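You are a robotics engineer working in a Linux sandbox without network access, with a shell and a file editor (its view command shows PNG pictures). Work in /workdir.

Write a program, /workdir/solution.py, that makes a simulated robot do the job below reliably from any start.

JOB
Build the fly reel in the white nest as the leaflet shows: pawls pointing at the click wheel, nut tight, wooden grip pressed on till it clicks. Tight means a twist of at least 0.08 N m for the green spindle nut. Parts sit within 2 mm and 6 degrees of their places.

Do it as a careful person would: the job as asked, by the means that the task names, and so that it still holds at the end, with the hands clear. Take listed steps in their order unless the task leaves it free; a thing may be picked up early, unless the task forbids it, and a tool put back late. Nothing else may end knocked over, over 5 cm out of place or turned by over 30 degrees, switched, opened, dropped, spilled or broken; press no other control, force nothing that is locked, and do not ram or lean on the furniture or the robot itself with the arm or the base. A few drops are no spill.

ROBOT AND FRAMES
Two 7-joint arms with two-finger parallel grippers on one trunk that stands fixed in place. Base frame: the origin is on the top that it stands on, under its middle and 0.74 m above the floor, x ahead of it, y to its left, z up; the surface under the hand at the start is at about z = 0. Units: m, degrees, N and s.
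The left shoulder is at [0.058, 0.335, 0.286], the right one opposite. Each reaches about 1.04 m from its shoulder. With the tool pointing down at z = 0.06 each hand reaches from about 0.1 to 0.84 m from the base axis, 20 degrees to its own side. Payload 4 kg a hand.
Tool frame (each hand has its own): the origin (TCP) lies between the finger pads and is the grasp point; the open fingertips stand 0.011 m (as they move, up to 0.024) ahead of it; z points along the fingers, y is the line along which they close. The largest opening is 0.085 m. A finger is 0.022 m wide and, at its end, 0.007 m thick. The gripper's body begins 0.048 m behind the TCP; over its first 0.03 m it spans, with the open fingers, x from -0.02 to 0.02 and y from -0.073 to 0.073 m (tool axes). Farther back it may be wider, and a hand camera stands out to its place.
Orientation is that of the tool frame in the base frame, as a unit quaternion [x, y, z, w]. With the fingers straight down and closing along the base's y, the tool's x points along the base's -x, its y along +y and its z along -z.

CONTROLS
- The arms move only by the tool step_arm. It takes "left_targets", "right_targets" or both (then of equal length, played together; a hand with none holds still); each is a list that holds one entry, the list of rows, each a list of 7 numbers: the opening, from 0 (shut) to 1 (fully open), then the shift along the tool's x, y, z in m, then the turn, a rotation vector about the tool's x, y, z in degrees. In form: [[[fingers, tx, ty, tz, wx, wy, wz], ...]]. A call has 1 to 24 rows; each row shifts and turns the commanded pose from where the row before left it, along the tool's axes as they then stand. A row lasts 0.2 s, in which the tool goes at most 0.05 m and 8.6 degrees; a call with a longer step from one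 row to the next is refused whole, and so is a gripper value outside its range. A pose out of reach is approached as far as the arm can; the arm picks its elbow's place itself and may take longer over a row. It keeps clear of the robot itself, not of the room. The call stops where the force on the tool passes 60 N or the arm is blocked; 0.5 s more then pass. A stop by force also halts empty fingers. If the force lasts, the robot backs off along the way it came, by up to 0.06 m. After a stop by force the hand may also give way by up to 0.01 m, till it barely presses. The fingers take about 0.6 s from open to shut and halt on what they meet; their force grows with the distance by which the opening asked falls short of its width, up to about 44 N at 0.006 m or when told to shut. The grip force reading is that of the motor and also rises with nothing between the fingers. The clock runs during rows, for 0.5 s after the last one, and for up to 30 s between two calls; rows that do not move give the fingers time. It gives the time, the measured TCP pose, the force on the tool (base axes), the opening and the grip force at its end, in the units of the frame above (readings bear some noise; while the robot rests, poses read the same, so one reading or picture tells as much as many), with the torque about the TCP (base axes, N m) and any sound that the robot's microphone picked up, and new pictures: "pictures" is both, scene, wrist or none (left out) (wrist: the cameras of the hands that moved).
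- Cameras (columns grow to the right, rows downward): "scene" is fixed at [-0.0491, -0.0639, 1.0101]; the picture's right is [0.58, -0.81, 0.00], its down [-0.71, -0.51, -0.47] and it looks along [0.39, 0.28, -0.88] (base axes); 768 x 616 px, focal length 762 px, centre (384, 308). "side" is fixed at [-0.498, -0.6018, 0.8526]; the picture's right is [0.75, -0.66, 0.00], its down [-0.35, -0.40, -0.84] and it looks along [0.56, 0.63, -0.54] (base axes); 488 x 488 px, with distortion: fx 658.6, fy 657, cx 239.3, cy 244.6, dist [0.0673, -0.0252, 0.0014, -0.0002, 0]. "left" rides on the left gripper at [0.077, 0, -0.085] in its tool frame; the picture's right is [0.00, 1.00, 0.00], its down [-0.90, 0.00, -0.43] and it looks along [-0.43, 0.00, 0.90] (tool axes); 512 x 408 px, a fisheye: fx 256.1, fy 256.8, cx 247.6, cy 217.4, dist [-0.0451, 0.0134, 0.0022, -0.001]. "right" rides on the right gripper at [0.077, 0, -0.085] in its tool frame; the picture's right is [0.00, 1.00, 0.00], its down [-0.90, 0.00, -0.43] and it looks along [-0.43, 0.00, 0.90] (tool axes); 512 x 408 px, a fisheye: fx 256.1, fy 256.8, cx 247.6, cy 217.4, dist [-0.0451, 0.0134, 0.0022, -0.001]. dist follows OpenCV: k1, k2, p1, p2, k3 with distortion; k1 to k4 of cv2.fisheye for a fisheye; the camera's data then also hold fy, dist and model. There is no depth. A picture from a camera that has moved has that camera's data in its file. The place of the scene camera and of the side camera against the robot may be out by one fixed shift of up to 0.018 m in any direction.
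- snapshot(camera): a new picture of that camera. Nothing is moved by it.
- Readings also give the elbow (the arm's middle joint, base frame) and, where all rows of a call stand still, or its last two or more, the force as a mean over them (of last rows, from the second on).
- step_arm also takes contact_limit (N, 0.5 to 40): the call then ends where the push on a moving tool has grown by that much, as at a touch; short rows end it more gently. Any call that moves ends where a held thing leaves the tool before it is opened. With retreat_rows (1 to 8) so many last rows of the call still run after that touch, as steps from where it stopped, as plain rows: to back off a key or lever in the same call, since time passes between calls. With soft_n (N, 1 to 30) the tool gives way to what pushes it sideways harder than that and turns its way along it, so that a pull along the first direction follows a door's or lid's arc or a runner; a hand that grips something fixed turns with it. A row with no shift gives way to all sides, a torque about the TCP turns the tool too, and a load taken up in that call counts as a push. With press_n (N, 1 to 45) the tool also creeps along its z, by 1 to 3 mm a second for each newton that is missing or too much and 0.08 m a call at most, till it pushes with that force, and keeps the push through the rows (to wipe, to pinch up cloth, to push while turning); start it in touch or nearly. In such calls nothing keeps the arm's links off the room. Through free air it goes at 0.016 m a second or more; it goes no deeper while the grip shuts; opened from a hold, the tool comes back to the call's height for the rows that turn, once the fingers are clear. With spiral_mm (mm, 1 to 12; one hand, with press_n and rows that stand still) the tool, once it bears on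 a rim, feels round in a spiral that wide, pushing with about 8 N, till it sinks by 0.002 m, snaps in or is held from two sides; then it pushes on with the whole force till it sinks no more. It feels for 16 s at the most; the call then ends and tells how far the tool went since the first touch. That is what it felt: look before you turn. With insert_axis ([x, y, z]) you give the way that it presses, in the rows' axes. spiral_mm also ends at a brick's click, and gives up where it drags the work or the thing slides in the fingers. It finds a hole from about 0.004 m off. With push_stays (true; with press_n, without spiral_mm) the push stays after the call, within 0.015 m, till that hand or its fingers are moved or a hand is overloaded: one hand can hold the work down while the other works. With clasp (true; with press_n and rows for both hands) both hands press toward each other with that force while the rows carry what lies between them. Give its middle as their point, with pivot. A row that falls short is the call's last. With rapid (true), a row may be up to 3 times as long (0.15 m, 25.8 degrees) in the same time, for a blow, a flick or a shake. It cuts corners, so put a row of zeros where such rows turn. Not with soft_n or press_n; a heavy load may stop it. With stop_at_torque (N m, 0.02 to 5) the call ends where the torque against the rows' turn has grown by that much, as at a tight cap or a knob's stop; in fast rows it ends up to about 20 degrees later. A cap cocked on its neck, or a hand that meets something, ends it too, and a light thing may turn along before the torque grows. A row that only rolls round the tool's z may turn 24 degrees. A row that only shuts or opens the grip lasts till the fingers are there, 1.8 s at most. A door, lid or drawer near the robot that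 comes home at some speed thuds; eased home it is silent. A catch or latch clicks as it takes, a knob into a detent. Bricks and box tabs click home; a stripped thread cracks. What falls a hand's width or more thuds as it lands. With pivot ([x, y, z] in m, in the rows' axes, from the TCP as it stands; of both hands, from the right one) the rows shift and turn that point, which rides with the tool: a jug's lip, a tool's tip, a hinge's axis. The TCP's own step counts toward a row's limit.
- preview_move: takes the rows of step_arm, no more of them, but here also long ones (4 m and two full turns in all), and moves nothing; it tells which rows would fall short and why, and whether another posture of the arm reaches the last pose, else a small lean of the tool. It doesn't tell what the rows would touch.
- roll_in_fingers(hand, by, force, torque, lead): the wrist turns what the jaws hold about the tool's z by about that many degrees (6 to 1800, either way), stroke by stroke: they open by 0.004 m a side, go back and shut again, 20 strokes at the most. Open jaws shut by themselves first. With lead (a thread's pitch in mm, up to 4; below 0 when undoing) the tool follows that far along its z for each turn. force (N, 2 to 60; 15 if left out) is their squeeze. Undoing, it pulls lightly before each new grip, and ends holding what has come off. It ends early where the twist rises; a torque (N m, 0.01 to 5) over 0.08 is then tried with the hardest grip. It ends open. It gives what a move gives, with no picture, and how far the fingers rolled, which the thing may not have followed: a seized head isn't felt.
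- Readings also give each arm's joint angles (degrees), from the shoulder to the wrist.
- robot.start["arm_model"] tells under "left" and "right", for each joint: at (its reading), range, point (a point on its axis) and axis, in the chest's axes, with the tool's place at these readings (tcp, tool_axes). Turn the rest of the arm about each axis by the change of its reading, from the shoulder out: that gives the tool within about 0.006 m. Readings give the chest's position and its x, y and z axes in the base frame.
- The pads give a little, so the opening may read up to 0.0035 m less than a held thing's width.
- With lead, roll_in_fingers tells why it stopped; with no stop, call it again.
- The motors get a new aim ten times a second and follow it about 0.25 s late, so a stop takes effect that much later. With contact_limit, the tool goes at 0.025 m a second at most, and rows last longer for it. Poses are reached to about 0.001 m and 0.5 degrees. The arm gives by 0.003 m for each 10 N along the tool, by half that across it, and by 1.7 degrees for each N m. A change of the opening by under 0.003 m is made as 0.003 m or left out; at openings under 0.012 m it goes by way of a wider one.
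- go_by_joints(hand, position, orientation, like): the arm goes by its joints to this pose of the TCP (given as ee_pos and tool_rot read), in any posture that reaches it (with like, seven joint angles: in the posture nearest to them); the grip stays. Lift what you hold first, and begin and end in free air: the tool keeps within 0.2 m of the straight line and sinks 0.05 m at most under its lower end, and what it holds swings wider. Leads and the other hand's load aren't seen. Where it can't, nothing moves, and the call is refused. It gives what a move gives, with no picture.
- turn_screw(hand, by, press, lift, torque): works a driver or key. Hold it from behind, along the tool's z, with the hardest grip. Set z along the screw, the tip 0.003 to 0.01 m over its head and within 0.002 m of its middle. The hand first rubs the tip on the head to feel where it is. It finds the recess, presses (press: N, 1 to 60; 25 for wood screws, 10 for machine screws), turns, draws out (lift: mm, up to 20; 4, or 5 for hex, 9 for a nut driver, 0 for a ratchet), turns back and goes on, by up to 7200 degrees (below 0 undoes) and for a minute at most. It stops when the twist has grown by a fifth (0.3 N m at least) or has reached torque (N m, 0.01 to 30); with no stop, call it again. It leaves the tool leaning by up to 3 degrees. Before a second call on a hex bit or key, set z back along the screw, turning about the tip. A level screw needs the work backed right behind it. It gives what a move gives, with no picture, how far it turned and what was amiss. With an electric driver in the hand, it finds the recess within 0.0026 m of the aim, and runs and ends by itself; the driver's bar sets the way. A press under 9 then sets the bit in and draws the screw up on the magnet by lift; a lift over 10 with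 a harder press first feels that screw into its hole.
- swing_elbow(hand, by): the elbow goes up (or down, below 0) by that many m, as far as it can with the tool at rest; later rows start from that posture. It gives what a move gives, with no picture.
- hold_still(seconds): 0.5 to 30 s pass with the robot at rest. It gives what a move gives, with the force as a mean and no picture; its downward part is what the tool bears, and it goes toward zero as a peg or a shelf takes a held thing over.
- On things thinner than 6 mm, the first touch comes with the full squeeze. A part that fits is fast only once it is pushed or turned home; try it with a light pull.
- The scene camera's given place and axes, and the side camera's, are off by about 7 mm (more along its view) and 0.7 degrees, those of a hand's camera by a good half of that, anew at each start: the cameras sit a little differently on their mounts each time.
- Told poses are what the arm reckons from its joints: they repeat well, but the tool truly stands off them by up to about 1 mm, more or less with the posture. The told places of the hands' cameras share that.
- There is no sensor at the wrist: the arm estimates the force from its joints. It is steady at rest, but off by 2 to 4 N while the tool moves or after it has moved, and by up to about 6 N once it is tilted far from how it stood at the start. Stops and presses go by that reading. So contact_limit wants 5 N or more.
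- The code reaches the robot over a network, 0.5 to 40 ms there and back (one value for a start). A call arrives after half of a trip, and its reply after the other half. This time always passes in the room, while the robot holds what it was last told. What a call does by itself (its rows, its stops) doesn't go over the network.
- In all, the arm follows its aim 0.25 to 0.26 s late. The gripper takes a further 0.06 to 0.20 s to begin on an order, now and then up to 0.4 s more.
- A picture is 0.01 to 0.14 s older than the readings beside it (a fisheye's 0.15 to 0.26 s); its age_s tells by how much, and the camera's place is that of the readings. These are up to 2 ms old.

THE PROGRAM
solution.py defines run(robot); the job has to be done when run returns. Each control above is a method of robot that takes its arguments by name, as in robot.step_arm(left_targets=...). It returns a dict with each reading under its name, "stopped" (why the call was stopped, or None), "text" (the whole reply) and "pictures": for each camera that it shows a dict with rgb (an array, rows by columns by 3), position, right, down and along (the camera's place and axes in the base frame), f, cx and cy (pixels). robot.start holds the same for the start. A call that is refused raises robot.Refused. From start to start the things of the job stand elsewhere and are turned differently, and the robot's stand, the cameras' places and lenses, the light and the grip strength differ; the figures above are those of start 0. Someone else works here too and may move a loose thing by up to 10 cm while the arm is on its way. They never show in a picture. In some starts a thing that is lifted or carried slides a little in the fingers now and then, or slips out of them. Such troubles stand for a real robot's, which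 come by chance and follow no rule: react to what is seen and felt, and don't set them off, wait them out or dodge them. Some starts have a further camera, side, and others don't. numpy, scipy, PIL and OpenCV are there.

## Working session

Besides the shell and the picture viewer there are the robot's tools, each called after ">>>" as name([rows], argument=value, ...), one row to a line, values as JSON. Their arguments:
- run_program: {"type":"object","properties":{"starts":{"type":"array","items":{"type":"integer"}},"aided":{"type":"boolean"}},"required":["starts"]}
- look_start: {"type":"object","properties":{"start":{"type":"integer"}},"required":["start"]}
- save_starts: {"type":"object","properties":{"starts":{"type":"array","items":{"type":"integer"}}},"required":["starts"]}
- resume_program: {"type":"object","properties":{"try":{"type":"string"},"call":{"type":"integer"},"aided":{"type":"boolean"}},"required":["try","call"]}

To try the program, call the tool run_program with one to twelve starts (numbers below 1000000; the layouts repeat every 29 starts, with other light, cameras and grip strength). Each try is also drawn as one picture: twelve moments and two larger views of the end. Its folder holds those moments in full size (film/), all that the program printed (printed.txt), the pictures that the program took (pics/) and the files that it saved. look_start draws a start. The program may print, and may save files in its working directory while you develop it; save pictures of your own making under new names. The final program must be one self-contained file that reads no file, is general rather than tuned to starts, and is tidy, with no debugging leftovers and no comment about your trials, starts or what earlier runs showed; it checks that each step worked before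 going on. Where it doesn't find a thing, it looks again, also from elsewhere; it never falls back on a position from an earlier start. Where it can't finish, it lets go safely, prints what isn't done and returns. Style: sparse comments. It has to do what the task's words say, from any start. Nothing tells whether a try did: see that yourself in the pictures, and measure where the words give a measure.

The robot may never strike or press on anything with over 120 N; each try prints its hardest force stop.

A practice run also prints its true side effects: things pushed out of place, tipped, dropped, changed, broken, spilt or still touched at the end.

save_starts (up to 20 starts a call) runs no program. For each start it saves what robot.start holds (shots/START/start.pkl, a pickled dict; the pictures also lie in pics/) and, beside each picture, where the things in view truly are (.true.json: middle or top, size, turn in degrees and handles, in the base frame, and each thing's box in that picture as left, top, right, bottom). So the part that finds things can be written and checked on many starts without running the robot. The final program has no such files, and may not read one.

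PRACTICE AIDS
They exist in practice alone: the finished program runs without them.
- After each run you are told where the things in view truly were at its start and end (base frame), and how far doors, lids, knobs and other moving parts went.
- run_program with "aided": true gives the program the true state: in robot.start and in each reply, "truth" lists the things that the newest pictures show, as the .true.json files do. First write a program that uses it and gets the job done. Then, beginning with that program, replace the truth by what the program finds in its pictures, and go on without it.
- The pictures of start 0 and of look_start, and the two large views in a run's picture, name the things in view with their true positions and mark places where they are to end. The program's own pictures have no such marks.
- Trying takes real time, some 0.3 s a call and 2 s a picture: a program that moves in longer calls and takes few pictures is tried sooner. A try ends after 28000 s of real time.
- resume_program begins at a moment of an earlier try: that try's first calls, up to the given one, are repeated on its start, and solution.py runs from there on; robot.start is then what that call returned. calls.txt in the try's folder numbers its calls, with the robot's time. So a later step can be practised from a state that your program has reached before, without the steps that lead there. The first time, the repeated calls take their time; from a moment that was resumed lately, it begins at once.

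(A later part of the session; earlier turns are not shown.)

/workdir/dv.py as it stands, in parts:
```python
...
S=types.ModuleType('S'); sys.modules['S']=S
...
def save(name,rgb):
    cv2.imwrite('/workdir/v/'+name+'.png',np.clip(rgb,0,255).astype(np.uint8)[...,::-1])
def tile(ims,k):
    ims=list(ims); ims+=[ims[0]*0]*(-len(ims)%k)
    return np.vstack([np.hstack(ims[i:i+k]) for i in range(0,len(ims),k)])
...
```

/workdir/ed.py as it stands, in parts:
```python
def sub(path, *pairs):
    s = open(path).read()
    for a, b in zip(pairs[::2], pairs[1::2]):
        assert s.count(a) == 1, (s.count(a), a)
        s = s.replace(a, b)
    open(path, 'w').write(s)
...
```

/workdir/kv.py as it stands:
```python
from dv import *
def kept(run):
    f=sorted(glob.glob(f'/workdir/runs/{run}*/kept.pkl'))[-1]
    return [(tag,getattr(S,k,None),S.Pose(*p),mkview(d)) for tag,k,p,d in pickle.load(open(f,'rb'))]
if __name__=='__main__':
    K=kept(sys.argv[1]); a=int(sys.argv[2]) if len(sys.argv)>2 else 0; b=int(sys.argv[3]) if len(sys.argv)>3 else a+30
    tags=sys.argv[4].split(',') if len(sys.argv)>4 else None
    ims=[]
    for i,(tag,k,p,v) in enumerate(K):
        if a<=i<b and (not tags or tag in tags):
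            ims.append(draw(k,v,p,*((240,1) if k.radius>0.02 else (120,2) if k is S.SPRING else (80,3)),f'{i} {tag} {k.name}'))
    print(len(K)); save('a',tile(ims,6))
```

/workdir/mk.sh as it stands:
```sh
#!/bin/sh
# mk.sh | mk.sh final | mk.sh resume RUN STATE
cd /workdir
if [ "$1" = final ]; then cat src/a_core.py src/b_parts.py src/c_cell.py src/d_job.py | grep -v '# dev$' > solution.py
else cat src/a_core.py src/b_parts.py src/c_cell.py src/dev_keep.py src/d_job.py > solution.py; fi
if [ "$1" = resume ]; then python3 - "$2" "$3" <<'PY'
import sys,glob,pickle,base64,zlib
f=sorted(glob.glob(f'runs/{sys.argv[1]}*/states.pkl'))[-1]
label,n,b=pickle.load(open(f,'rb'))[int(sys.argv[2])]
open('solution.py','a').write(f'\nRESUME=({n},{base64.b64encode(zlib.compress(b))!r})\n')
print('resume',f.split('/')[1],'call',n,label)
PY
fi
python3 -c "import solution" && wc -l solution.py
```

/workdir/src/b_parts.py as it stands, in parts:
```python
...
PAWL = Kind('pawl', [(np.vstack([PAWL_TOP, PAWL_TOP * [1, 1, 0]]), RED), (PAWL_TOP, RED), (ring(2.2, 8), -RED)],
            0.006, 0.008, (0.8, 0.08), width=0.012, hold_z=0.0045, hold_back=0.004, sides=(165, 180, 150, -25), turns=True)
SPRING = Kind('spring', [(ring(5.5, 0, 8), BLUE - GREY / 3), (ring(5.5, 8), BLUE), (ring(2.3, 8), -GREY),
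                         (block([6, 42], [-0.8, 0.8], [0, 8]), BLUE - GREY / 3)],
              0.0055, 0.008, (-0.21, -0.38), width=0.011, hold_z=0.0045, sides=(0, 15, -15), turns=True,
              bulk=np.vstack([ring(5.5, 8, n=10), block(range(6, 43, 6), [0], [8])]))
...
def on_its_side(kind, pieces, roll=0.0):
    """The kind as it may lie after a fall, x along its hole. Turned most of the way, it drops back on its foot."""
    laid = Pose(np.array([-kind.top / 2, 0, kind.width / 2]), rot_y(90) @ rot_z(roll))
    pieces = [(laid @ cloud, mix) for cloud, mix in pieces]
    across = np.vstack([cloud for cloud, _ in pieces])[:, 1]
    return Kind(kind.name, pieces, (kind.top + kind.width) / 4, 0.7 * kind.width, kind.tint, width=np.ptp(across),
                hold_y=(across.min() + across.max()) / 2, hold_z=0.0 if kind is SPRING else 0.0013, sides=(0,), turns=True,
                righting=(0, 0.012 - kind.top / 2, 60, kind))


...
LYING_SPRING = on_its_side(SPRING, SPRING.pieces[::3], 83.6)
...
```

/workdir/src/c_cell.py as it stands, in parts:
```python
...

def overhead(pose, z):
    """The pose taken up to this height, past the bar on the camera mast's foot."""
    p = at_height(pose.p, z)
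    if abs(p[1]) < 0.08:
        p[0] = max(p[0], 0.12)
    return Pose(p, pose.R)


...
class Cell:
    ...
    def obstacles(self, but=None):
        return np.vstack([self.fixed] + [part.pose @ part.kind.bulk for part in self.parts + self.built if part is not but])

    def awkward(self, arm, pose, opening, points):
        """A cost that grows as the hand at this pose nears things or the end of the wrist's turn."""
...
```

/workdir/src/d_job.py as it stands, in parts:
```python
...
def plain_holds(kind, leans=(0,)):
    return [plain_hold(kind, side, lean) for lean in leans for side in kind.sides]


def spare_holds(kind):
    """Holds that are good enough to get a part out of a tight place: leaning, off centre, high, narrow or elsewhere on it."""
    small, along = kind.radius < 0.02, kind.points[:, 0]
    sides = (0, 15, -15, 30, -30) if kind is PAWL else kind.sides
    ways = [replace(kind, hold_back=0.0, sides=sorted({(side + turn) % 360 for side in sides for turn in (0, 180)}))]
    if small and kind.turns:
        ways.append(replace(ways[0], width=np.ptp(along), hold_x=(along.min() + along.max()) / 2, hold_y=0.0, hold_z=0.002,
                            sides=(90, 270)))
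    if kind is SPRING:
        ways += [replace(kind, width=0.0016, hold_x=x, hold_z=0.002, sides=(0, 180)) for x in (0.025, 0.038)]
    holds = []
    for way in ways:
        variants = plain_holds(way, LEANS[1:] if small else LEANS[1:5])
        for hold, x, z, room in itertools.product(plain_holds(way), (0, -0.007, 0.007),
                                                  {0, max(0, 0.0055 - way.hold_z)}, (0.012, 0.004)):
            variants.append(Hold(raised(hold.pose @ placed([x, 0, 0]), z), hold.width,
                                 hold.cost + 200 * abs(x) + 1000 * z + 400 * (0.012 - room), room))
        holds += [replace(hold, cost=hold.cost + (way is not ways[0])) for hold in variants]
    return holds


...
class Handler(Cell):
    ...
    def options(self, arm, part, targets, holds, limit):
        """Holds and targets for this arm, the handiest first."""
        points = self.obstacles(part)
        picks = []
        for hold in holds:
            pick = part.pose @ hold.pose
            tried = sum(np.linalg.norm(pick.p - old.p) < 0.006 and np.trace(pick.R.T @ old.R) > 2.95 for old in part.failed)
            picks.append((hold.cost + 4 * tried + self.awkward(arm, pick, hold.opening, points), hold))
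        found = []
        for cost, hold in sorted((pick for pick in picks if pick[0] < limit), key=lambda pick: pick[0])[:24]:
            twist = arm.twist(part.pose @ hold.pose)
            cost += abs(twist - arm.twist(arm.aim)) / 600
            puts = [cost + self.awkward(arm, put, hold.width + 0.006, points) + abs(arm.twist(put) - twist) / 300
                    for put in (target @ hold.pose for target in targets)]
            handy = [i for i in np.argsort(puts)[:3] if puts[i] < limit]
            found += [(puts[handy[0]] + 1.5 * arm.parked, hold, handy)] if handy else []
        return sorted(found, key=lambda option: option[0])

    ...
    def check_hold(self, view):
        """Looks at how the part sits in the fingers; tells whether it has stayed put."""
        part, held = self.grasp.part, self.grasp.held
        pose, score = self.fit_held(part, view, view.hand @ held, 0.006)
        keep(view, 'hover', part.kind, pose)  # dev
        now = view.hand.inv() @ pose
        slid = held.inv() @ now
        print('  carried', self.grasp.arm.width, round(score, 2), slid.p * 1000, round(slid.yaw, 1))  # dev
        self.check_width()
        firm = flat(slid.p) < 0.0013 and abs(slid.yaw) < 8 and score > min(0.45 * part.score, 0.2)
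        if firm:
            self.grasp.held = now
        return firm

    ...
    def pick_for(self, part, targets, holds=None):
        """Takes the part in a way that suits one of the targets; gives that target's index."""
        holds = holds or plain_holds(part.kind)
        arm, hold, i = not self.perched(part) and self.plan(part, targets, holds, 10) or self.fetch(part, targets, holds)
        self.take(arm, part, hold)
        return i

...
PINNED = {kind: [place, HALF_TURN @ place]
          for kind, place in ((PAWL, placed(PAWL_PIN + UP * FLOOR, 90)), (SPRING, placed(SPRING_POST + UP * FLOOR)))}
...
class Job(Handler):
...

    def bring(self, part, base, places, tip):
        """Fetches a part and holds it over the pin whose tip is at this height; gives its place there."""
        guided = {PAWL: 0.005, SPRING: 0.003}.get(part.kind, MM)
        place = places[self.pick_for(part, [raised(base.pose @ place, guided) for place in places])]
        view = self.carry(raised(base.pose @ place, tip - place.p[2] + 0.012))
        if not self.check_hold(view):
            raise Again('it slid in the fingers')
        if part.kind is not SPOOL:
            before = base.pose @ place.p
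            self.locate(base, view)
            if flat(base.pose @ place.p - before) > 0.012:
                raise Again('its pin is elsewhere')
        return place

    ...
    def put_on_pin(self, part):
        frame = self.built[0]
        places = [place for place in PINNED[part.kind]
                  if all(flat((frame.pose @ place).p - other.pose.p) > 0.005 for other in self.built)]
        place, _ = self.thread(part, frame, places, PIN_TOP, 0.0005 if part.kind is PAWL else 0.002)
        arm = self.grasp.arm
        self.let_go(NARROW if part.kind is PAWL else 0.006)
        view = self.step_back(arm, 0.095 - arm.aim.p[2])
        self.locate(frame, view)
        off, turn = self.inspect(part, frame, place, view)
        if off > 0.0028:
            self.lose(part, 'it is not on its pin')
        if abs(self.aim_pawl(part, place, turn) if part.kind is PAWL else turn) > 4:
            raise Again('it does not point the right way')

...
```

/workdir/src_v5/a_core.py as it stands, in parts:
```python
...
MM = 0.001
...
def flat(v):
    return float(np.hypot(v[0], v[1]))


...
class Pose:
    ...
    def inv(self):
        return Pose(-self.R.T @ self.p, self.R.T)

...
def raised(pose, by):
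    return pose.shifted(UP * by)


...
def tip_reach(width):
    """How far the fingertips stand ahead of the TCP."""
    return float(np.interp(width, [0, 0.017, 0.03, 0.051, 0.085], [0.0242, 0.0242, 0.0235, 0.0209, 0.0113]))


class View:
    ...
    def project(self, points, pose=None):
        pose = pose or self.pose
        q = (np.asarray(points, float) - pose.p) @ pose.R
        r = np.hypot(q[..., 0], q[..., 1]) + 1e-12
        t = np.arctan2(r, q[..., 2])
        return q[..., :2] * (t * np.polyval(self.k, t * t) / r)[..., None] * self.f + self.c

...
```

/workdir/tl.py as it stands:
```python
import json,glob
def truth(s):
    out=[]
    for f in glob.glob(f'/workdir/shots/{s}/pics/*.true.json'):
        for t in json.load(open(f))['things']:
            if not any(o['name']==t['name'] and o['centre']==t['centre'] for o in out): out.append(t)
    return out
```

```bash
cd /workdir && cat dv.py | head -60; python3 - <<'E'
from kv import *
K=kept('050_start73')
ims=[]
for i in (57,86,147,76,123,132,135,138,95,97,114,118):
    tag,k,p,v=K[i]
    uv=v.project(p@np.array([0.008 if k is S.SPRING else 0,0 if k is S.SPRING else 0.008,0.004]))
    x,y=np.round(uv).astype(int)
    im=np.clip(v.rgb,0,255).astype(np.uint8)
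    im=cv2.copyMakeBorder(im,60,60,60,60,cv2.BORDER_CONSTANT)[y+60-35:y+60+35,x+60-35:x+60+35]
    im=np.clip((im/255.)**0.6*300,0,255).astype(np.uint8)
    im=cv2.resize(im,None,fx=5,fy=5,interpolation=cv2.INTER_CUBIC)
    cv2.putText(im,str(i),(5,20),0,0.7,(255,255,0),2)
    ims.append(im)
save('a',tile(ims,4))
E
```

```text
import sys, pickle, glob, os
sys.path.insert(0,'/workdir')
import numpy as np, cv2
np.set_printoptions(precision=4, suppress=True, linewidth=200)
from tl import truth
import types
S=types.ModuleType('S'); sys.modules['S']=S
for f in sorted(glob.glob('/workdir/src/[a-c]_*.py')):
    exec(compile(open(f).read(),f,'exec'),S.__dict__)
def mkview(d):
    v=S.View.__new__(S.View); v.__dict__.update(d)
    v.rgb=d['rgb'].astype(np.float32)*np.float32(d['gains'])
    for k in ('told','pose','hand'): setattr(v,k,S.Pose(*d[k]))
    return v
def survey(s):
    f=sorted(glob.glob(f'/workdir/runs/*_start{s}/survey.pkl'))[-1]
    d=pickle.load(open(f,'rb'))
    return [mkview(v) for v in d['views']], S.placed(*d['nest'])
def save(name,rgb):
    cv2.imwrite('/workdir/v/'+name+'.png',np.clip(rgb,0,255).astype(np.uint8)[...,::-1])
def tile(ims,k):
    ims=list(ims); ims+=[ims[0]*0]*(-len(ims)%k)
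    return np.vstack([np.hstack(ims[i:i+k]) for i in range(0,len(ims),k)])
FIX13={'left':np.r_[np.array([0.445,-0.842,1.51])/1000,np.radians([-0.109,-0.068,-0.227])],'right':np.r_[np.array([-1.479,-1.243,7.713])/1000,np.radians([0.184,0.579,-0.343])]}
def oldviews(run,tag):
    log=pickle.load(open(f'/workdir/runs/{run}/log.pkl','rb'))
    out=[]
    for side in ('left','right'):
        n=[e for e in log if e['side']==side and e['tag']=='nest']
        if not n: continue
        v=S.View(n[0]['pic'],FIX13[side],np.ones(3)); nest=S.find_nest(v)
        g=np.array([200,200,190.])/np.median(v.sample(nest@S.plan_grid(S.UP*0.005,0.04,0.004)),axis=(0,1))
        for e in log:
            if e['tag']==tag and e['side']==side:
                v=S.View(e['pic'],FIX13[side],g); v.hand=S.Pose(e.get('cp'),e.get('cR')); out.append(v)
    return out
def draw(kind,v,pose,size=80,zoom=3,label=''):
    o=S.Outline(kind,v,pose); c=(o.uv.min(0)+o.uv.max(0))/2
    im=cv2.resize(cv2.getRectSubPix(v.rgb,(size,size),tuple(map(float,c))),None,fx=zoom,fy=zoom,interpolation=cv2.INTER_CUBIC)
    sup=o.support(np.zeros((1,4)))[0]
    for p,s in zip((o.uv-c+size/2)*zoom-0.5,sup):
        cv2.circle(im,tuple(np.round(p).astype(int).tolist()),0,(0,255,0) if s>0.3 else (255,255,0) if s>0 else (255,0,255),-1)
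    im=np.clip(im,0,255).astype(np.uint8)
    cv2.putText(im,label,(2,12),0,0.42,(255,255,255),1)
    return im
KN={'fly reel frame':S.FRAME,'bronze click wheel':S.WHEEL,'red pawl':S.PAWL,'pawl spring':S.SPRING,'small spool bearing':S.BEARING,'brass bearing spacer':S.SPACER,'fly reel spool':S.SPOOL,'green spindle nut':S.NUT,'wooden grip':S.LYING_GRIP}
def tpose(t):
    c=S.at_height(t['centre'],0); y=t['yaw']; n=t['name']
    if n=='pawl spring': return S.placed(c-0.0183*S.toward(y+90),y+90)
    if n=='red pawl': return S.placed(c+0.002*S.toward(y),y+180)
    if n=='wooden grip': return S.placed(c,y+180)
    if n=='fly reel frame': return S.placed(c-0.008*S.toward(y+90),y+90)
    return S.placed(c,y)
```

View /workdir/v/a.png

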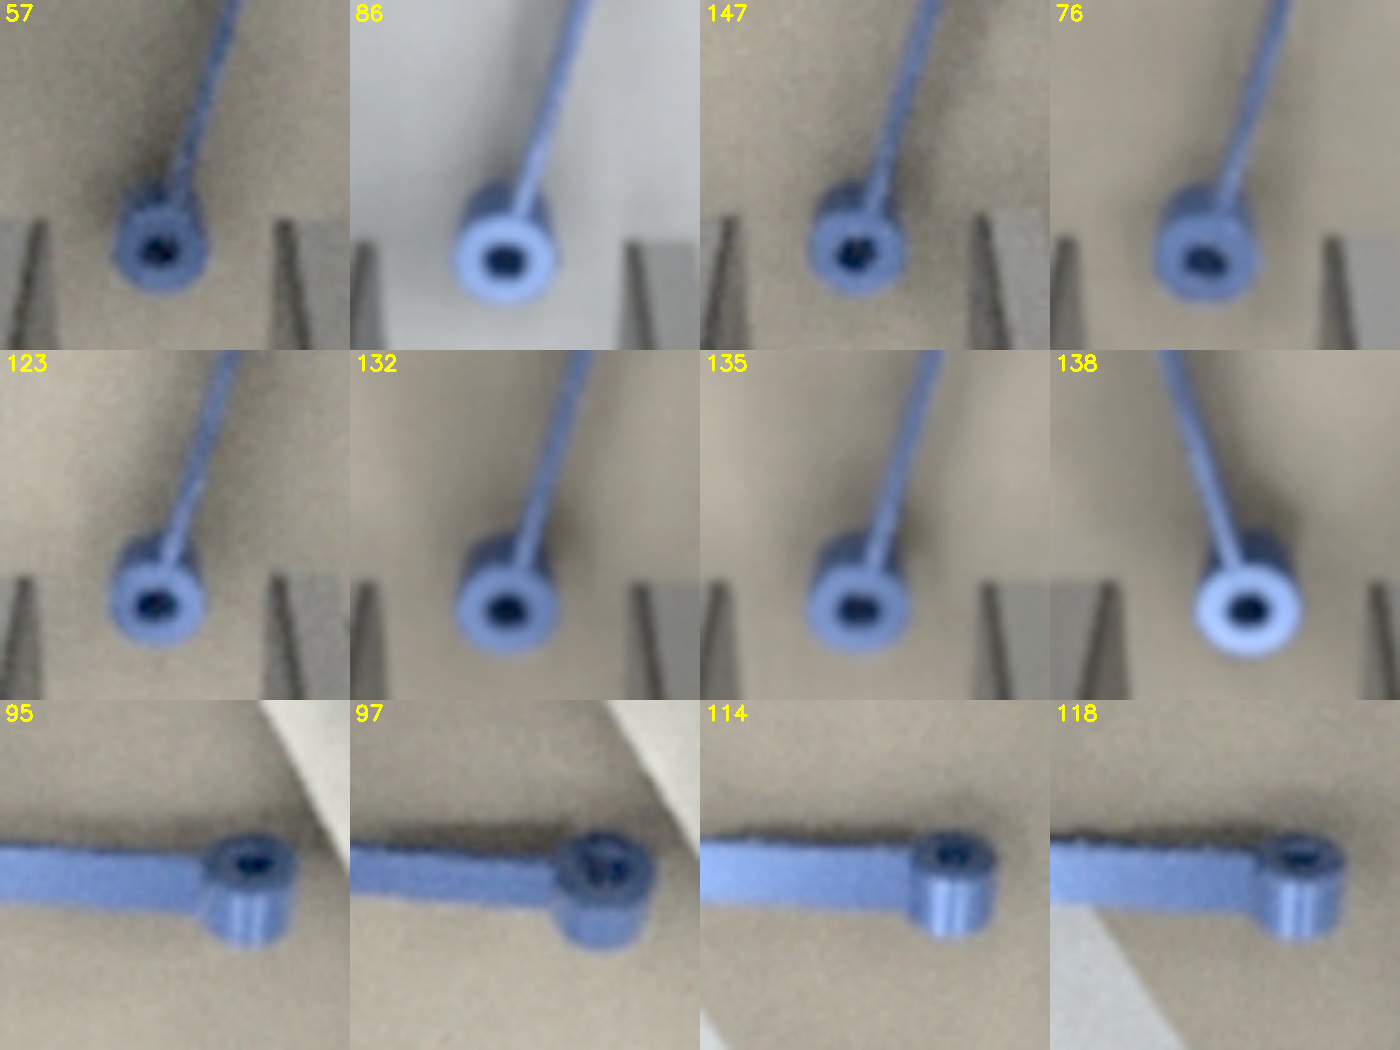

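```bash
cd /workdir && cat ed.py && cp -r src src_v6 && python3 - <<'E'
from ed import *
sub(B,"hold_z=0.0 if kind is SPRING else 0.0013","hold_z=-0.0015 if kind is SPRING else 0.0013")
sub(D,"""    holds = []
    for way in ways:
""","""    holds = []
    for way in ways[kind is LYING_SPRING:]:
""")
sub(D,"firm = flat(slid.p) < 0.0013 and","firm = flat(slid.p) < 0.0012 + 0.02 * part.kind.radius and")
sub(D,"""            picks.append((hold.cost + 4 * tried + self.awkward(arm, pick, hold.opening, points), hold))
""","""            pinched = between_fingers(pick, hold.opening, neighbours)
            picks.append((hold.cost + 4 * tried + 10 * pinched + self.awkward(arm, pick, hold.opening, points), hold))
""")
sub(D,"""        points = self.obstacles(part)
        picks = []
""","""        points = self.obstacles(part)
        away = np.linalg.norm((points - part.pose.p)[:, :2], axis=1)
        neighbours = points[(away > part.kind.radius) & (away < 0.06)]
        picks = []
""")
sub(C,"""def overhead(pose, z):""","""def between_fingers(pose, opening, points):
    x, y, z = (pose.inv() @ points).T
    return bool(((np.abs(x) < 0.011) & (np.abs(y) < opening / 2) & (z < tip_reach(opening))).any())


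def overhead(pose, z):""")
sub(D,"""    def bring(self, part, base, places, tip):
        \"\"\"Fetches a part and holds it over the pin whose tip is at this height; gives its place there.\"\"\"
        guided = {PAWL: 0.005, SPRING: 0.003}.get(part.kind, MM)
        place = places[self.pick_for(part, [raised(base.pose @ place, guided) for place in places])]
""","""    def deeper(self, kind):
        \"\"\"A pawl or spring that fell may lie upside down, when its upper edge gives the fingers no hold.\"\"\"
        return 0.002 * (kind in PINNED and kind.name in self.fallen)

    def bring(self, part, base, places, tip):
        \"\"\"Fetches a part and holds it over the pin whose tip is at this height; gives its place there.\"\"\"
        guided = {PAWL: 0.005, SPRING: 0.003}.get(part.kind, MM) + self.deeper(part.kind)
        holds = plain_holds(replace(part.kind, hold_z=part.kind.hold_z - self.deeper(part.kind)))
        place = places[self.pick_for(part, [raised(base.pose @ place, guided) for place in places], holds)]
""")
sub(D,"PIN_TOP, 0.0005 if part.kind is PAWL else 0.002)","PIN_TOP, self.deeper(part.kind) + (0.0005 if part.kind is PAWL else 0.002))")
E
./mk.sh
```

```text
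def sub(path, *pairs):
    s = open(path).read()
    for a, b in zip(pairs[::2], pairs[1::2]):
        assert s.count(a) == 1, (s.count(a), a)
        s = s.replace(a, b)
    open(path, 'w').write(s)
def between(path, a, b, new):
    s = open(path).read()
    assert s.count(a) == 1, (s.count(a), a)
    i = s.index(a); j = s.index(b, i + len(a))
    open(path, 'w').write(s[:i] + new + s[j:])
A, B, C, D = ('src/%s.py' % n for n in ('a_core', 'b_parts', 'c_cell', 'd_job'))
1697 solution.py
```

>>> run_program(starts=[73,74,75,76,77,78,79,80], aided=true)

```text
start 73: the program ran to its end; ended at 1078 s after 427 calls; force stops 0; side effects: none; picture: runs/051_start73/film.png
truly, at the start (base frame, m): fly reel frame middle [0.38, 0.36, 0.031], turned 7.0 degrees; bronze click wheel middle [0.237, 0.056, 0.004], turned -106.0 degrees; red pawl middle [0.064, 0.057, 0.004], turned 4.0 degrees; pawl spring middle [0.269, 0.333, 0.004], turned -125.0 degrees; small spool bearing middle [0.191, 0.251, 0.004], turned -86.0 degrees; red pawl middle [0.211, 0.005, 0.004], turned 135.0 degrees; pawl spring middle [0.169, -0.066, 0.004], turned 172.0 degrees; small spool bearing middle [0.24, 0.242, 0.004], turned 180.0 degrees; brass bearing spacer middle [0.292, 0.404, 0.007], turned -15.0 degrees; fly reel spool middle [0.405, -0.019, 0.02], turned -38.0 degrees; green spindle nut middle [0.14, 0.258, 0.007], turned -118.0 degrees; wooden grip middle [0.18, 0.087, 0.007], turned -59.0 degrees; fly reel leaflet middle [0.602, 0.168, 0.133], turned -87.0 degrees; knurled rotor nut middle [0.384, -0.187, 0.007], turned -87.0 degrees; care kit leaflet middle [0.516, 0.725, 0.133], turned -87.0 degrees; rusty bearing middle [0.314, -0.19, 0.006], turned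 -87.0 degrees
truly, at the end (base frame, m): fly reel frame middle [0.336, 0.156, 0.037], turned -87.0 degrees; bronze click wheel middle [0.328, 0.156, 0.015], turned -117.0 degrees; red pawl middle [0.329, 0.135, 0.014], turned -87.0 degrees; pawl spring middle [0.33, 0.187, 0.014], turned -86.0 degrees; small spool bearing middle [0.328, 0.156, 0.045], turned -97.0 degrees; red pawl middle [0.327, 0.177, 0.014], turned 94.0 degrees; pawl spring middle [0.326, 0.125, 0.014], turned -86.0 degrees; small spool bearing middle [0.329, 0.156, 0.023], turned 169.0 degrees; brass bearing spacer middle [0.329, 0.156, 0.034], turned -56.0 degrees; fly reel spool middle [0.329, 0.156, 0.041], turned -87.0 degrees; green spindle nut middle [0.328, 0.156, 0.066], turned -128.0 degrees; wooden grip middle [0.33, 0.118, 0.061], turned -71.0 degrees; gear brush middle [0.067, 0.836, 0.045], turned -87.0 degrees; yellow grease jar middle [0.07, 0.778, 0.021], turned -87.0 degrees; green cleaner flask middle [0.064, 0.892, 0.04], turned -87.0 degrees; pink swab carton middle [0.073, 0.703, 0.031], turned -87.0 degrees
The frame once more: it slipped out of the fingers.
The frame once more: it met the pegs.
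The pawl once more: it had to be moved first.
The spring once more: it slipped out of the fingers.
The spring once more: it had to be moved first.
The nut once more: it had to be moved first.
The grip once more: it had to be moved first.
The fly reel is built.
The verdict: 11 seen; frame z 0.037 tilt 0 odd: [('pawl spring', np.float64(0.4), 1.0, 180)]

start 74: the program ran to its end; ended at 1016 s after 397 calls; force stops 0; side effects: none; picture: runs/051_start74/film.png
truly, at the start (base frame, m): fly reel frame middle [0.35, 0.415, 0.031], turned 170.0 degrees; bronze click wheel middle [0.177, 0.075, 0.004], turned -164.0 degrees; red pawl middle [0.268, 0.053, 0.004], turned -133.0 degrees; pawl spring middle [0.199, 0.013, 0.004], turned -84.0 degrees; small spool bearing middle [0.159, 0.375, 0.004], turned -55.0 degrees; red pawl middle [0.115, -0.028, 0.004], turned 119.0 degrees; pawl spring middle [0.446, -0.116, 0.004], turned 120.0 degrees; small spool bearing middle [0.347, 0.299, 0.004], turned 135.0 degrees; brass bearing spacer middle [0.386, 0.281, 0.007], turned -74.0 degrees; fly reel spool middle [0.404, 0.057, 0.02], turned -54.0 degrees; green spindle nut middle [0.118, 0.171, 0.007], turned -89.0 degrees; wooden grip middle [0.269, 0.302, 0.007], turned -54.0 degrees; knurled rotor nut middle [0.417, -0.163, 0.007], turned -84.0 degrees; winged drag nut middle [0.473, -0.207, 0.01], turned -84.0 degrees; rusty bearing middle [0.348, -0.171, 0.006], turned -84.0 degrees; bearing retainer middle [0.404, -0.225, 0.005], turned -84.0 degrees
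truly, at the end (base frame, m): fly reel frame middle [0.347, 0.177, 0.037], turned -83.0 degrees; bronze click wheel middle [0.339, 0.176, 0.015], turned -127.0 degrees; red pawl middle [0.342, 0.155, 0.014], turned -83.0 degrees; pawl spring middle [0.34, 0.144, 0.014], turned -83.0 degrees; small spool bearing middle [0.34, 0.175, 0.045], turned -123.0 degrees; red pawl middle [0.337, 0.196, 0.014], turned 94.0 degrees; pawl spring middle [0.34, 0.207, 0.014], turned 97.0 degrees; small spool bearing middle [0.339, 0.176, 0.023], turned 117.0 degrees; brass bearing spacer middle [0.34, 0.176, 0.034], turned -97.0 degrees; fly reel spool middle [0.339, 0.175, 0.041], turned -84.0 degrees; green spindle nut middle [0.339, 0.176, 0.066], turned -103.0 degrees; wooden grip middle [0.343, 0.137, 0.061], turned -42.0 degrees; orange wax stick middle [0.101, 0.865, 0.028], turned -84.0 degrees; care kit leaflet middle [0.489, 0.756, 0.133], turned -84.0 degrees; gear brush middle [0.033, 0.837, 0.045], turned -84.0 degrees; care kit case middle [0.237, 0.682, 0.012], turned -84.0 degrees
The pawl once more: it had to be moved first.
The spring once more: it was not where it had been seen.
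The bearing once more: it had to be moved first.
The nut once more: it slid in the fingers.
The nut once more: it slid in the fingers.
The grip once more: it seemed to lie out of reach.
The grip once more: it had to be moved first.
The fly reel is built.
The verdict: 11 seen; frame z 0.037 tilt 0 odd: []

start 75: the program ran to its end; ended at 922 s after 368 calls; force stops 0; side effects: none; picture: runs/051_start75/film.png
truly, at the start (base frame, m): fly reel frame middle [0.431, 0.276, 0.031], turned -97.0 degrees; bronze click wheel middle [0.121, 0.049, 0.004], turned 153.0 degrees; red pawl middle [0.147, -0.068, 0.004], turned -81.0 degrees; pawl spring middle [0.506, 0.169, 0.004], turned 40.0 degrees; small spool bearing middle [0.143, -0.009, 0.004], turned 116.0 degrees; red pawl middle [0.162, -0.133, 0.004], turned -127.0 degrees; pawl spring middle [0.227, -0.019, 0.004], turned -150.0 degrees; small spool bearing middle [0.351, 0.164, 0.004], turned 81.0 degrees; brass bearing spacer middle [0.252, 0.102, 0.007], turned 111.0 degrees; fly reel spool middle [0.345, -0.172, 0.02], turned 144.0 degrees; green spindle nut middle [0.133, 0.175, 0.007], turned 30.0 degrees; wooden grip middle [0.212, 0.056, 0.007], turned -150.0 degrees; fly reel leaflet middle [0.625, 0.006, 0.133], turned -96.0 degrees; knurled rotor nut middle [0.354, -0.311, 0.007], turned -96.0 degrees; rusty bearing middle [0.284, -0.303, 0.006], turned -96.0 degrees; care kit leaflet middle [0.628, 0.569, 0.133], turned -96.0 degrees
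truly, at the end (base frame, m): fly reel frame middle [0.36, 0.036, 0.037], turned -96.0 degrees; bronze click wheel middle [0.352, 0.037, 0.015], turned 116.0 degrees; red pawl middle [0.35, 0.016, 0.014], turned -93.0 degrees; pawl spring middle [0.359, 0.068, 0.014], turned 84.0 degrees; small spool bearing middle [0.353, 0.037, 0.045], turned 155.0 degrees; red pawl middle [0.355, 0.058, 0.014], turned 86.0 degrees; pawl spring middle [0.345, 0.007, 0.014], turned -96.0 degrees; small spool bearing middle [0.352, 0.037, 0.023], turned 60.0 degrees; fly reel spool middle [0.352, 0.037, 0.041], turned -95.0 degrees; green spindle nut middle [0.352, 0.037, 0.066], turned -5.0 degrees; wooden grip middle [0.349, -0.001, 0.062], turned -169.0 degrees; gear brush middle [0.202, 0.75, 0.045], turned -96.0 degrees; green cleaner flask middle [0.208, 0.806, 0.04], turned -96.0 degrees; orange wax stick middle [0.274, 0.762, 0.028], turned -96.0 degrees; yellow grease jar middle [0.195, 0.692, 0.021], turned -96.0 degrees; pink swab carton middle [0.187, 0.617, 0.031], turned -96.0 degrees
The click wheel once more: it was not where it had been seen.
The click wheel once more: it had to be moved first.
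The spring once more: it had to be moved first.
The grip once more: it had to be moved first.
The fly reel is built.
The verdict: 11 seen; frame z 0.037 tilt 0 odd: []

start 76: the program ran to its end; ended at 871 s after 380 calls; force stops 0; side effects: none; picture: runs/051_start76/film.png
truly, at the start (base frame, m): fly reel frame middle [0.239, 0.301, 0.031], turned -166.0 degrees; bronze click wheel middle [0.243, 0.063, 0.004], turned -96.0 degrees; red pawl middle [0.115, -0.005, 0.004], turned -174.0 degrees; pawl spring middle [0.099, -0.192, 0.004], turned 123.0 degrees; small spool bearing middle [0.212, 0.392, 0.004], turned -120.0 degrees; red pawl middle [0.111, -0.066, 0.004], turned 20.0 degrees; pawl spring middle [0.187, 0.143, 0.004], turned -92.0 degrees; small spool bearing middle [0.455, -0.035, 0.004], turned -6.0 degrees; brass bearing spacer middle [0.212, 0.205, 0.007], turned 32.0 degrees; fly reel spool middle [0.362, -0.055, 0.02], turned -160.0 degrees; green spindle nut middle [0.095, 0.158, 0.007], turned 75.0 degrees; wooden grip middle [0.27, -0.108, 0.007], turned 89.0 degrees; care kit leaflet middle [0.514, 0.673, 0.133], turned -86.0 degrees; knurled rotor nut middle [0.409, -0.242, 0.007], turned -86.0 degrees; care kit case middle [0.26, 0.609, 0.012], turned -86.0 degrees; fly reel leaflet middle [0.616, 0.119, 0.133], turned -86.0 degrees
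truly, at the end (base frame, m): fly reel frame middle [0.352, 0.1, 0.037], turned -85.0 degrees; bronze click wheel middle [0.343, 0.099, 0.016], turned -106.0 degrees; red pawl middle [0.346, 0.078, 0.014], turned -85.0 degrees; pawl spring middle [0.345, 0.13, 0.014], turned 94.0 degrees; small spool bearing middle [0.212, 0.392, 0.004], turned -120.0 degrees; red pawl middle [0.342, 0.119, 0.014], turned 97.0 degrees; pawl spring middle [0.343, 0.068, 0.014], turned -85.0 degrees; small spool bearing middle [0.344, 0.099, 0.023], turned 15.0 degrees; brass bearing spacer middle [0.344, 0.099, 0.034], turned 6.0 degrees; fly reel spool middle [0.362, -0.055, 0.02], turned -160.0 degrees; green spindle nut middle [0.095, 0.158, 0.007], turned 75.0 degrees; wooden grip middle [0.27, -0.108, 0.007], turned 89.0 degrees; orange wax stick middle [0.13, 0.797, 0.028], turned -86.0 degrees; gear brush middle [0.062, 0.772, 0.045], turned -86.0 degrees; green cleaner flask middle [0.058, 0.827, 0.04], turned -86.0 degrees; yellow grease jar middle [0.066, 0.713, 0.021], turned -86.0 degrees
The bearing once more: it was not where it had been seen.
The bearing once more: it lay elsewhere.
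The bearing once more: it seemed to lie out of reach.
The bearing once more: it lay elsewhere.
The bearing once more: it lay elsewhere.
The bearing once more: it lay elsewhere.
The bearing once more: it lay elsewhere.
The bearing once more: it seemed to lie out of reach.
The bearing once more: it lay elsewhere.
The bearing once more: it seemed to lie out of reach.
The bearing once more: it lay elsewhere.
The bearing once more: it lay elsewhere.
The bearing once more: it lay elsewhere.
The bearing once more: it lay elsewhere.
The bearing once more: it seemed to lie out of reach.
The bearing once more: it lay elsewhere.
Not done: the bearing could not be fitted. Still to fit: bearing, spool, nut, grip
The verdict: 11 seen; frame z 0.037 tilt 0 odd: [('small spool bearing', np.float64(321.7), 0, 0), ('fly reel spool', np.float64(156.8), 75.0, 0), ('green spindle nut', np.float64(262.6), 0, 0), ('wooden grip', np.float64(193.9), 0, 86)]

start 77: the program ran to its end; ended at 840 s after 353 calls; force stops 0; side effects: none; picture: runs/051_start77/film.png
truly, at the start (base frame, m): fly reel frame middle [0.315, 0.341, 0.031], turned -124.0 degrees; bronze click wheel middle [0.191, 0.053, 0.004], turned 164.0 degrees; red pawl middle [0.084, -0.081, 0.004], turned 176.0 degrees; pawl spring middle [0.332, 0.23, 0.004], turned 70.0 degrees; small spool bearing middle [0.424, 0.199, 0.004], turned -101.0 degrees; red pawl middle [0.117, -0.056, 0.004], turned 0.0 degrees; pawl spring middle [0.232, 0.209, 0.004], turned -75.0 degrees; small spool bearing middle [0.196, 0.105, 0.004], turned -177.0 degrees; brass bearing spacer middle [0.231, -0.029, 0.007], turned -137.0 degrees; fly reel spool middle [0.354, -0.007, 0.02], turned 131.0 degrees; green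 spindle nut middle [0.192, 0.142, 0.007], turned 172.0 degrees; wooden grip middle [0.112, 0.094, 0.007], turned -34.0 degrees; care kit leaflet middle [0.499, 0.701, 0.133], turned -86.0 degrees; fly reel leaflet middle [0.593, 0.143, 0.133], turned -86.0 degrees; care kit case middle [0.244, 0.637, 0.012], turned -86.0 degrees; knurled rotor nut middle [0.392, -0.214, 0.007], turned -86.0 degrees
truly, at the end (base frame, m): fly reel frame middle [0.336, 0.127, 0.037], turned -85.0 degrees; bronze click wheel middle [0.328, 0.127, 0.015], turned -163.0 degrees; red pawl middle [0.329, 0.106, 0.014], turned -85.0 degrees; pawl spring middle [0.329, 0.158, 0.014], turned 95.0 degrees; small spool bearing middle [0.328, 0.127, 0.023], turned -95.0 degrees; red pawl middle [0.326, 0.148, 0.014], turned 96.0 degrees; pawl spring middle [0.326, 0.096, 0.014], turned -85.0 degrees; small spool bearing middle [0.328, 0.127, 0.045], turned 174.0 degrees; brass bearing spacer middle [0.327, 0.127, 0.034], turned -132.0 degrees; fly reel spool middle [0.328, 0.127, 0.041], turned -84.0 degrees; green spindle nut middle [0.328, 0.127, 0.066], turned 162.0 degrees; wooden grip middle [0.332, 0.089, 0.062], turned -75.0 degrees; orange wax stick middle [0.115, 0.825, 0.028], turned -86.0 degrees; gear brush middle [0.047, 0.8, 0.045], turned -86.0 degrees; green cleaner flask middle [0.043, 0.856, 0.04], turned -86.0 degrees; yellow grease jar middle [0.051, 0.741, 0.021], turned -86.0 degrees
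The fly reel is built.
The verdict: 11 seen; frame z 0.037 tilt 0 odd: []

start 78: the program ran to its end; ended at 747 s after 308 calls; force stops 0; side effects: none; picture: runs/051_start78/film.png
truly, at the start (base frame, m): fly reel frame middle [0.355, 0.31, 0.031], turned -176.0 degrees; bronze click wheel middle [0.199, 0.038, 0.004], turned 80.0 degrees; red pawl middle [0.139, 0.002, 0.004], turned -44.0 degrees; pawl spring middle [0.142, 0.152, 0.004], turned -152.0 degrees; small spool bearing middle [0.436, 0.143, 0.004], turned -65.0 degrees; red pawl middle [0.036, -0.083, 0.004], turned 61.0 degrees; pawl spring middle [0.375, 0.207, 0.004], turned -34.0 degrees; small spool bearing middle [0.46, 0.048, 0.004], turned -110.0 degrees; brass bearing spacer middle [0.197, 0.33, 0.007], turned 114.0 degrees; fly reel spool middle [0.366, -0.126, 0.02], turned 40.0 degrees; green spindle nut middle [0.216, 0.187, 0.007], turned -63.0 degrees; wooden grip middle [0.235, -0.034, 0.007], turned 122.0 degrees; care kit leaflet middle [0.551, 0.64, 0.133], turned -92.0 degrees; fly reel leaflet middle [0.593, 0.078, 0.133], turned -92.0 degrees; knurled rotor nut middle [0.354, -0.26, 0.007], turned -92.0 degrees; rusty bearing middle [0.284, -0.258, 0.006], turned -92.0 degrees
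truly, at the end (base frame, m): fly reel frame middle [0.33, 0.086, 0.037], turned -91.0 degrees; bronze click wheel middle [0.322, 0.086, 0.015], turned 109.0 degrees; red pawl middle [0.321, 0.066, 0.014], turned -91.0 degrees; pawl spring middle [0.326, 0.117, 0.014], turned 90.0 degrees; small spool bearing middle [0.322, 0.086, 0.023], turned -66.0 degrees; red pawl middle [0.322, 0.107, 0.014], turned 88.0 degrees; pawl spring middle [0.317, 0.055, 0.014], turned -92.0 degrees; small spool bearing middle [0.322, 0.086, 0.045], turned -96.0 degrees; brass bearing spacer middle [0.322, 0.086, 0.034], turned 99.0 degrees; fly reel spool middle [0.322, 0.086, 0.041], turned -91.0 degrees; green spindle nut middle [0.322, 0.086, 0.066], turned -71.0 degrees; wooden grip middle [0.322, 0.048, 0.062], turned 116.0 degrees; orange wax stick middle [0.181, 0.802, 0.028], turned -92.0 degrees; gear brush middle [0.111, 0.784, 0.045], turned -92.0 degrees; green cleaner flask middle [0.112, 0.84, 0.04], turned -92.0 degrees; yellow grease jar middle [0.109, 0.725, 0.021], turned -92.0 degrees
The pawl once more: it had to be moved first.
The fly reel is built.
The verdict: 11 seen; frame z 0.037 tilt 0 odd: []

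start 79: the program ran to its end; ended at 851 s after 351 calls; force stops 0; side effects: none; picture: runs/051_start79/film.png
truly, at the start (base frame, m): fly reel frame middle [0.394, 0.43, 0.031], turned 151.0 degrees; bronze click wheel middle [0.167, -0.003, 0.004], turned 32.0 degrees; red pawl middle [0.341, 0.082, 0.004], turned -21.0 degrees; pawl spring middle [0.452, 0.157, 0.004], turned -171.0 degrees; small spool bearing middle [0.171, 0.422, 0.004], turned -125.0 degrees; red pawl middle [0.095, -0.007, 0.004], turned 22.0 degrees; pawl spring middle [0.222, 0.067, 0.004], turned 172.0 degrees; small spool bearing middle [0.285, 0.358, 0.004], turned -8.0 degrees; brass bearing spacer middle [0.265, -0.004, 0.007], turned -121.0 degrees; fly reel spool middle [0.401, -0.024, 0.02], turned 110.0 degrees; green spindle nut middle [0.201, 0.128, 0.007], turned 4.0 degrees; wooden grip middle [0.244, 0.159, 0.007], turned 17.0 degrees; care kit leaflet middle [0.548, 0.746, 0.133], turned -91.0 degrees; knurled rotor nut middle [0.365, -0.157, 0.007], turned -91.0 degrees; rusty bearing middle [0.295, -0.156, 0.006], turned -91.0 degrees; winged drag nut middle [0.415, -0.208, 0.01], turned -91.0 degrees
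truly, at the end (base frame, m): fly reel frame middle [0.337, 0.189, 0.037], turned -90.0 degrees; bronze click wheel middle [0.329, 0.188, 0.015], turned 77.0 degrees; red pawl middle [0.329, 0.168, 0.014], turned -90.0 degrees; pawl spring middle [0.333, 0.22, 0.014], turned 89.0 degrees; small spool bearing middle [0.329, 0.188, 0.045], turned 162.0 degrees; pawl spring middle [0.325, 0.158, 0.014], turned -89.0 degrees; small spool bearing middle [0.329, 0.188, 0.023], turned -38.0 degrees; brass bearing spacer middle [0.329, 0.189, 0.034], turned -92.0 degrees; fly reel spool middle [0.329, 0.188, 0.041], turned -91.0 degrees; green spindle nut middle [0.329, 0.189, 0.066], turned 57.0 degrees; wooden grip middle [0.328, 0.15, 0.062], turned 44.0 degrees; gear brush middle [0.105, 0.882, 0.045], turned -91.0 degrees; pink swab carton middle [0.104, 0.748, 0.031], turned -91.0 degrees; yellow grease jar middle [0.105, 0.823, 0.021], turned -91.0 degrees; green cleaner flask middle [0.106, 0.938, 0.04], turned -91.0 degrees; white oiler middle [0.103, 0.68, 0.04], turned -91.0 degrees
The pawl once more: it slid in the fingers.
The spring once more: it had to be moved first.
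The bearing once more: it had to be moved first.
The bearing once more: it slipped out of the fingers.
The grip once more: it lay elsewhere.
The grip once more: it lay elsewhere.
The fly reel is built.
The verdict: 11 seen; frame z 0.037 tilt 0 odd: [('small spool bearing', np.float64(1.0), 0, 179)]

start 80: the program ran to its end; ended at 771 s after 320 calls; force stops 0; side effects: none; picture: runs/051_start80/film.png
truly, at the start (base frame, m): fly reel frame middle [0.396, 0.308, 0.031], turned 50.0 degrees; bronze click wheel middle [0.295, 0.003, 0.004], turned -64.0 degrees; red pawl middle [0.372, 0.017, 0.004], turned 116.0 degrees; pawl spring middle [0.149, -0.129, 0.004], turned 170.0 degrees; small spool bearing middle [0.497, 0.265, 0.004], turned -41.0 degrees; red pawl middle [0.393, -0.117, 0.004], turned -84.0 degrees; pawl spring middle [0.347, -0.036, 0.004], turned -178.0 degrees; small spool bearing middle [0.162, 0.304, 0.004], turned -90.0 degrees; brass bearing spacer middle [0.258, 0.208, 0.007], turned 132.0 degrees; fly reel spool middle [0.132, 0.145, 0.02], turned -154.0 degrees; green spindle nut middle [0.264, 0.282, 0.007], turned 3.0 degrees; wooden grip middle [0.272, 0.154, 0.007], turned -49.0 degrees; knurled rotor nut middle [0.366, -0.206, 0.007], turned -95.0 degrees; rusty bearing middle [0.296, -0.2, 0.006], turned -95.0 degrees; fly reel leaflet middle [0.62, 0.145, 0.133], turned -96.0 degrees; winged drag nut middle [0.411, -0.26, 0.01], turned -95.0 degrees
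truly, at the end (base frame, m): fly reel frame middle [0.364, 0.141, 0.037], turned -95.0 degrees; bronze click wheel middle [0.356, 0.142, 0.015], turned -54.0 degrees; red pawl middle [0.358, 0.163, 0.014], turned 85.0 degrees; pawl spring middle [0.363, 0.173, 0.014], turned 85.0 degrees; small spool bearing middle [0.356, 0.142, 0.023], turned -61.0 degrees; red pawl middle [0.354, 0.121, 0.014], turned -96.0 degrees; pawl spring middle [0.349, 0.112, 0.014], turned -95.0 degrees; small spool bearing middle [0.356, 0.142, 0.045], turned -110.0 degrees; brass bearing spacer middle [0.356, 0.142, 0.034], turned 113.0 degrees; fly reel spool middle [0.356, 0.142, 0.041], turned -95.0 degrees; green spindle nut middle [0.356, 0.142, 0.066], turned -12.0 degrees; wooden grip middle [0.353, 0.104, 0.061], turned -69.0 degrees; gear brush middle [0.186, 0.85, 0.045], turned -95.0 degrees; orange wax stick middle [0.257, 0.864, 0.028], turned -95.0 degrees; yellow grease jar middle [0.181, 0.792, 0.021], turned -95.0 degrees; pink swab carton middle [0.174, 0.717, 0.031], turned -95.0 degrees
The bearing once more: it had to be moved first.
The grip once more: it had to be moved first.
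The fly reel is built.
The verdict: 11 seen; frame z 0.037 tilt 0 odd: []
```

```bash
cd /workdir && head -5 runs/051_start76/log.txt | cut -c1-520; grep -n "== state" runs/051_start76/log.txt | head -12; awk '/== state 8 /,0' runs/051_start76/log.txt | grep -v "push\|unwound" | cut -c1-220 | head -60
```

```text
== state 0 frame call 3
right fix [2.46 3.03 3.96] [0.14 0.74 0.05] nest [0.35 0.1  0.  ] 3.9524254808634964 0.23754086379904046 6
   unwound [-58.2, 27.3, 21.3, 64.0, -9.5, 90.2, -37.6]
left fix [-0.55 -0.78  7.24] [0.13 0.06 0.03] nest [0.35 0.1  0.  ] 4.250102774228054 0.1694685793365807 6
stock 12 / 12 [('fram', 237, 309, 0, 0.5), ('spoo', 362, -55, 0, 0.94), ('clic', 244, 63, 0, 0.63), ('nut', 96, 158, 0, 0.71), ('spac', 213, 205, 0, 0.74), ('pawl', 113, -66, 0, 0.59), ('pawl', 113, -5, 0, 0.56), ('spri', 170, 145, 0, 0.64), ('spri', 113, -183, 0, 0.46), ('bear', 212, 393, 0, 0.93), ('bear', 455, -35, 0, 0.82), ('grip', 269, -109, 0, 0.55)]
1:== state 0 frame call 3
14:== state 1 click wheel call 63
25:== state 2 pawl call 75
46:== state 3 pawl call 113
68:== state 4 spring call 153
79:== state 5 spring call 166
90:== state 6 bearing call 183
119:== state 7 spacer call 218
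131:== state 8 bearing call 238
134:== state 9 bearing call 241
139:== state 10 bearing call 264
141:== state 11 bearing call 264
== state 8 bearing call 238
plan bearing right [ 75. -15.] [ 75. -15.] [-0.5  -1.86 27.52] 16 1.1 [ 42.  43. -24.  88.  20.  53. -83.]
The bearing once more: it was not where it had been seen.
== state 9 bearing call 241
stock 4 / 4 [('spoo', 362, -55, 0, 0.95), ('nut', 97, 160, 0, 0.64), ('bear', 343, 128, 15, 0.77), ('grip', 269, -107, 0, 0.52)]
plan bearing left [-83.  -0.] [-60.  -0.] [-0.   0.  29.7] 8 7.5 [  60.   15.   51.  116.   -1.   72. -147.]
  seen [-23.05  22.76] 88.2 0.55
The bearing once more: it lay elsewhere.
== state 10 bearing call 264
The bearing once more: it seemed to lie out of reach.
== state 11 bearing call 264
stock 4 / 4 [('spoo', 362, -55, 0, 0.94), ('nut', 97, 158, 0, 0.67), ('bear', 343, 128, 15, 0.74), ('grip', 269, -109, 0, 0.53)]
plan bearing right [-82.  -0.] [-60.  -0.] [-0.   0.  29.7] 8 8.1 [ 23.  53. -66.  67.  47.  86. 100.]
  seen [13.84 25.33] -101.4 0.5
The bearing once more: it lay elsewhere.
== state 12 bearing call 286
plan bearing right [86. -0.] [90. -0.] [-7.   0.  25.5] 16 5.6 [  55.   42.   -6.   83.    5.   54. -144.]
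  seen [-15.55   9.55] 3.6 0.42
The bearing once more: it lay elsewhere.
== state 13 bearing call 290
plan bearing right [90. -0.] [90. -0.] [-7.   0.  25.5] 16 3.4 [ 36.  55. -47.  74.  40.  68.   0.]
  seen [ -32.19 -113.99] 144.9 0.7
The bearing once more: it lay elsewhere.
== state 14 bearing call 293
plan bearing left [235.  -0.] [270. -60.] [ 8.   0.  25.5] 16 4.3 [ 25.  33. -49.  64.  24.  93. -62.]
  seen [56.63 14.09] 66.0 0.49
The bearing once more: it lay elsewhere.
== state 15 bearing call 302
The bearing once more: it seemed to lie out of reach.
== state 16 bearing call 302
stock 4 / 4 [('spoo', 362, -55, 0, 0.95), ('nut', 96, 158, 0, 0.69), ('bear', 343, 129, 15, 0.77), ('grip', 269, -109, 0, 0.55)]
plan bearing right [95. -0.] [90. -0.] [-0.   0.  29.7] 8 8.3 [ 26.  49. -56.  67.  39.  82. 104.]
  seen [  2.58 -64.64] 173.4 0.67
The bearing once more: it lay elsewhere.
== state 17 bearing call 324
The bearing once more: it seemed to lie out of reach.
== state 18 bearing call 324
stock 4 / 4 [('spoo', 362, -55, 0, 0.94), ('nut', 96, 158, 0, 0.67), ('bear', 343, 128, 15, 0.74), ('grip', 270, -107, 0, 0.52)]
plan bearing left [-86.  -0.] [-60.  -0.] [-0.   0.  29.7] 8 7.6 [  59.   15.   50.  116.   -1.   72. -148.]
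  seen [  0.36 -10.51] 176.4 0.49
The bearing once more: it lay elsewhere.
== state 19 bearing call 346
plan bearing left [-89. -30.] [240. -30.] [-0.   -4.15 27.76] 8 17.2 [ 68.  28.  44. 122. -31.  41.  83.]
  seen [14.33 38.36] -1.5 0.6
The bearing once more: it lay elsewhere.
== state 20 bearing call 349
plan bearing left [269.  -0.] [240.  -0.] [-0.  -7.  26.2] 8 5.0 [ 13.  25.   3. 135. -67.  33. 140.]
  seen [-14.1   -0.84] 99.9 0.5
The bearing once more: it lay elsewhere.
== state 21 bearing call 352
plan bearing left [189. -15.] [210. -15.] [-0.   -1.92 27.52] 8 15.7 [ 58.  26.  38. 124. -26.  38.  89.]
  seen [ 20.59 -22.76] -9.0 0.66
The bearing once more: it lay elsewhere.
== state 22 bearing call 355
The bearing once more: it seemed to lie out of reach.
== state 23 bearing call 355
stock 4 / 4 [('spoo', 362, -55, 0, 0.94), ('nut', 96, 158, 0, 0.68), ('bear', 343, 128, 16, 0.76), ('grip', 269, -109, 0, 0.51)]
plan bearing right [94. -0.] [90. -0.] [-0.   0.  29.7] 8 5.8 [ 25.  50. -58.  67.  40.  83. 103.]
  seen [  2.56 -63.47] -176.4 0.69
The bearing once more: it lay elsewhere.
```

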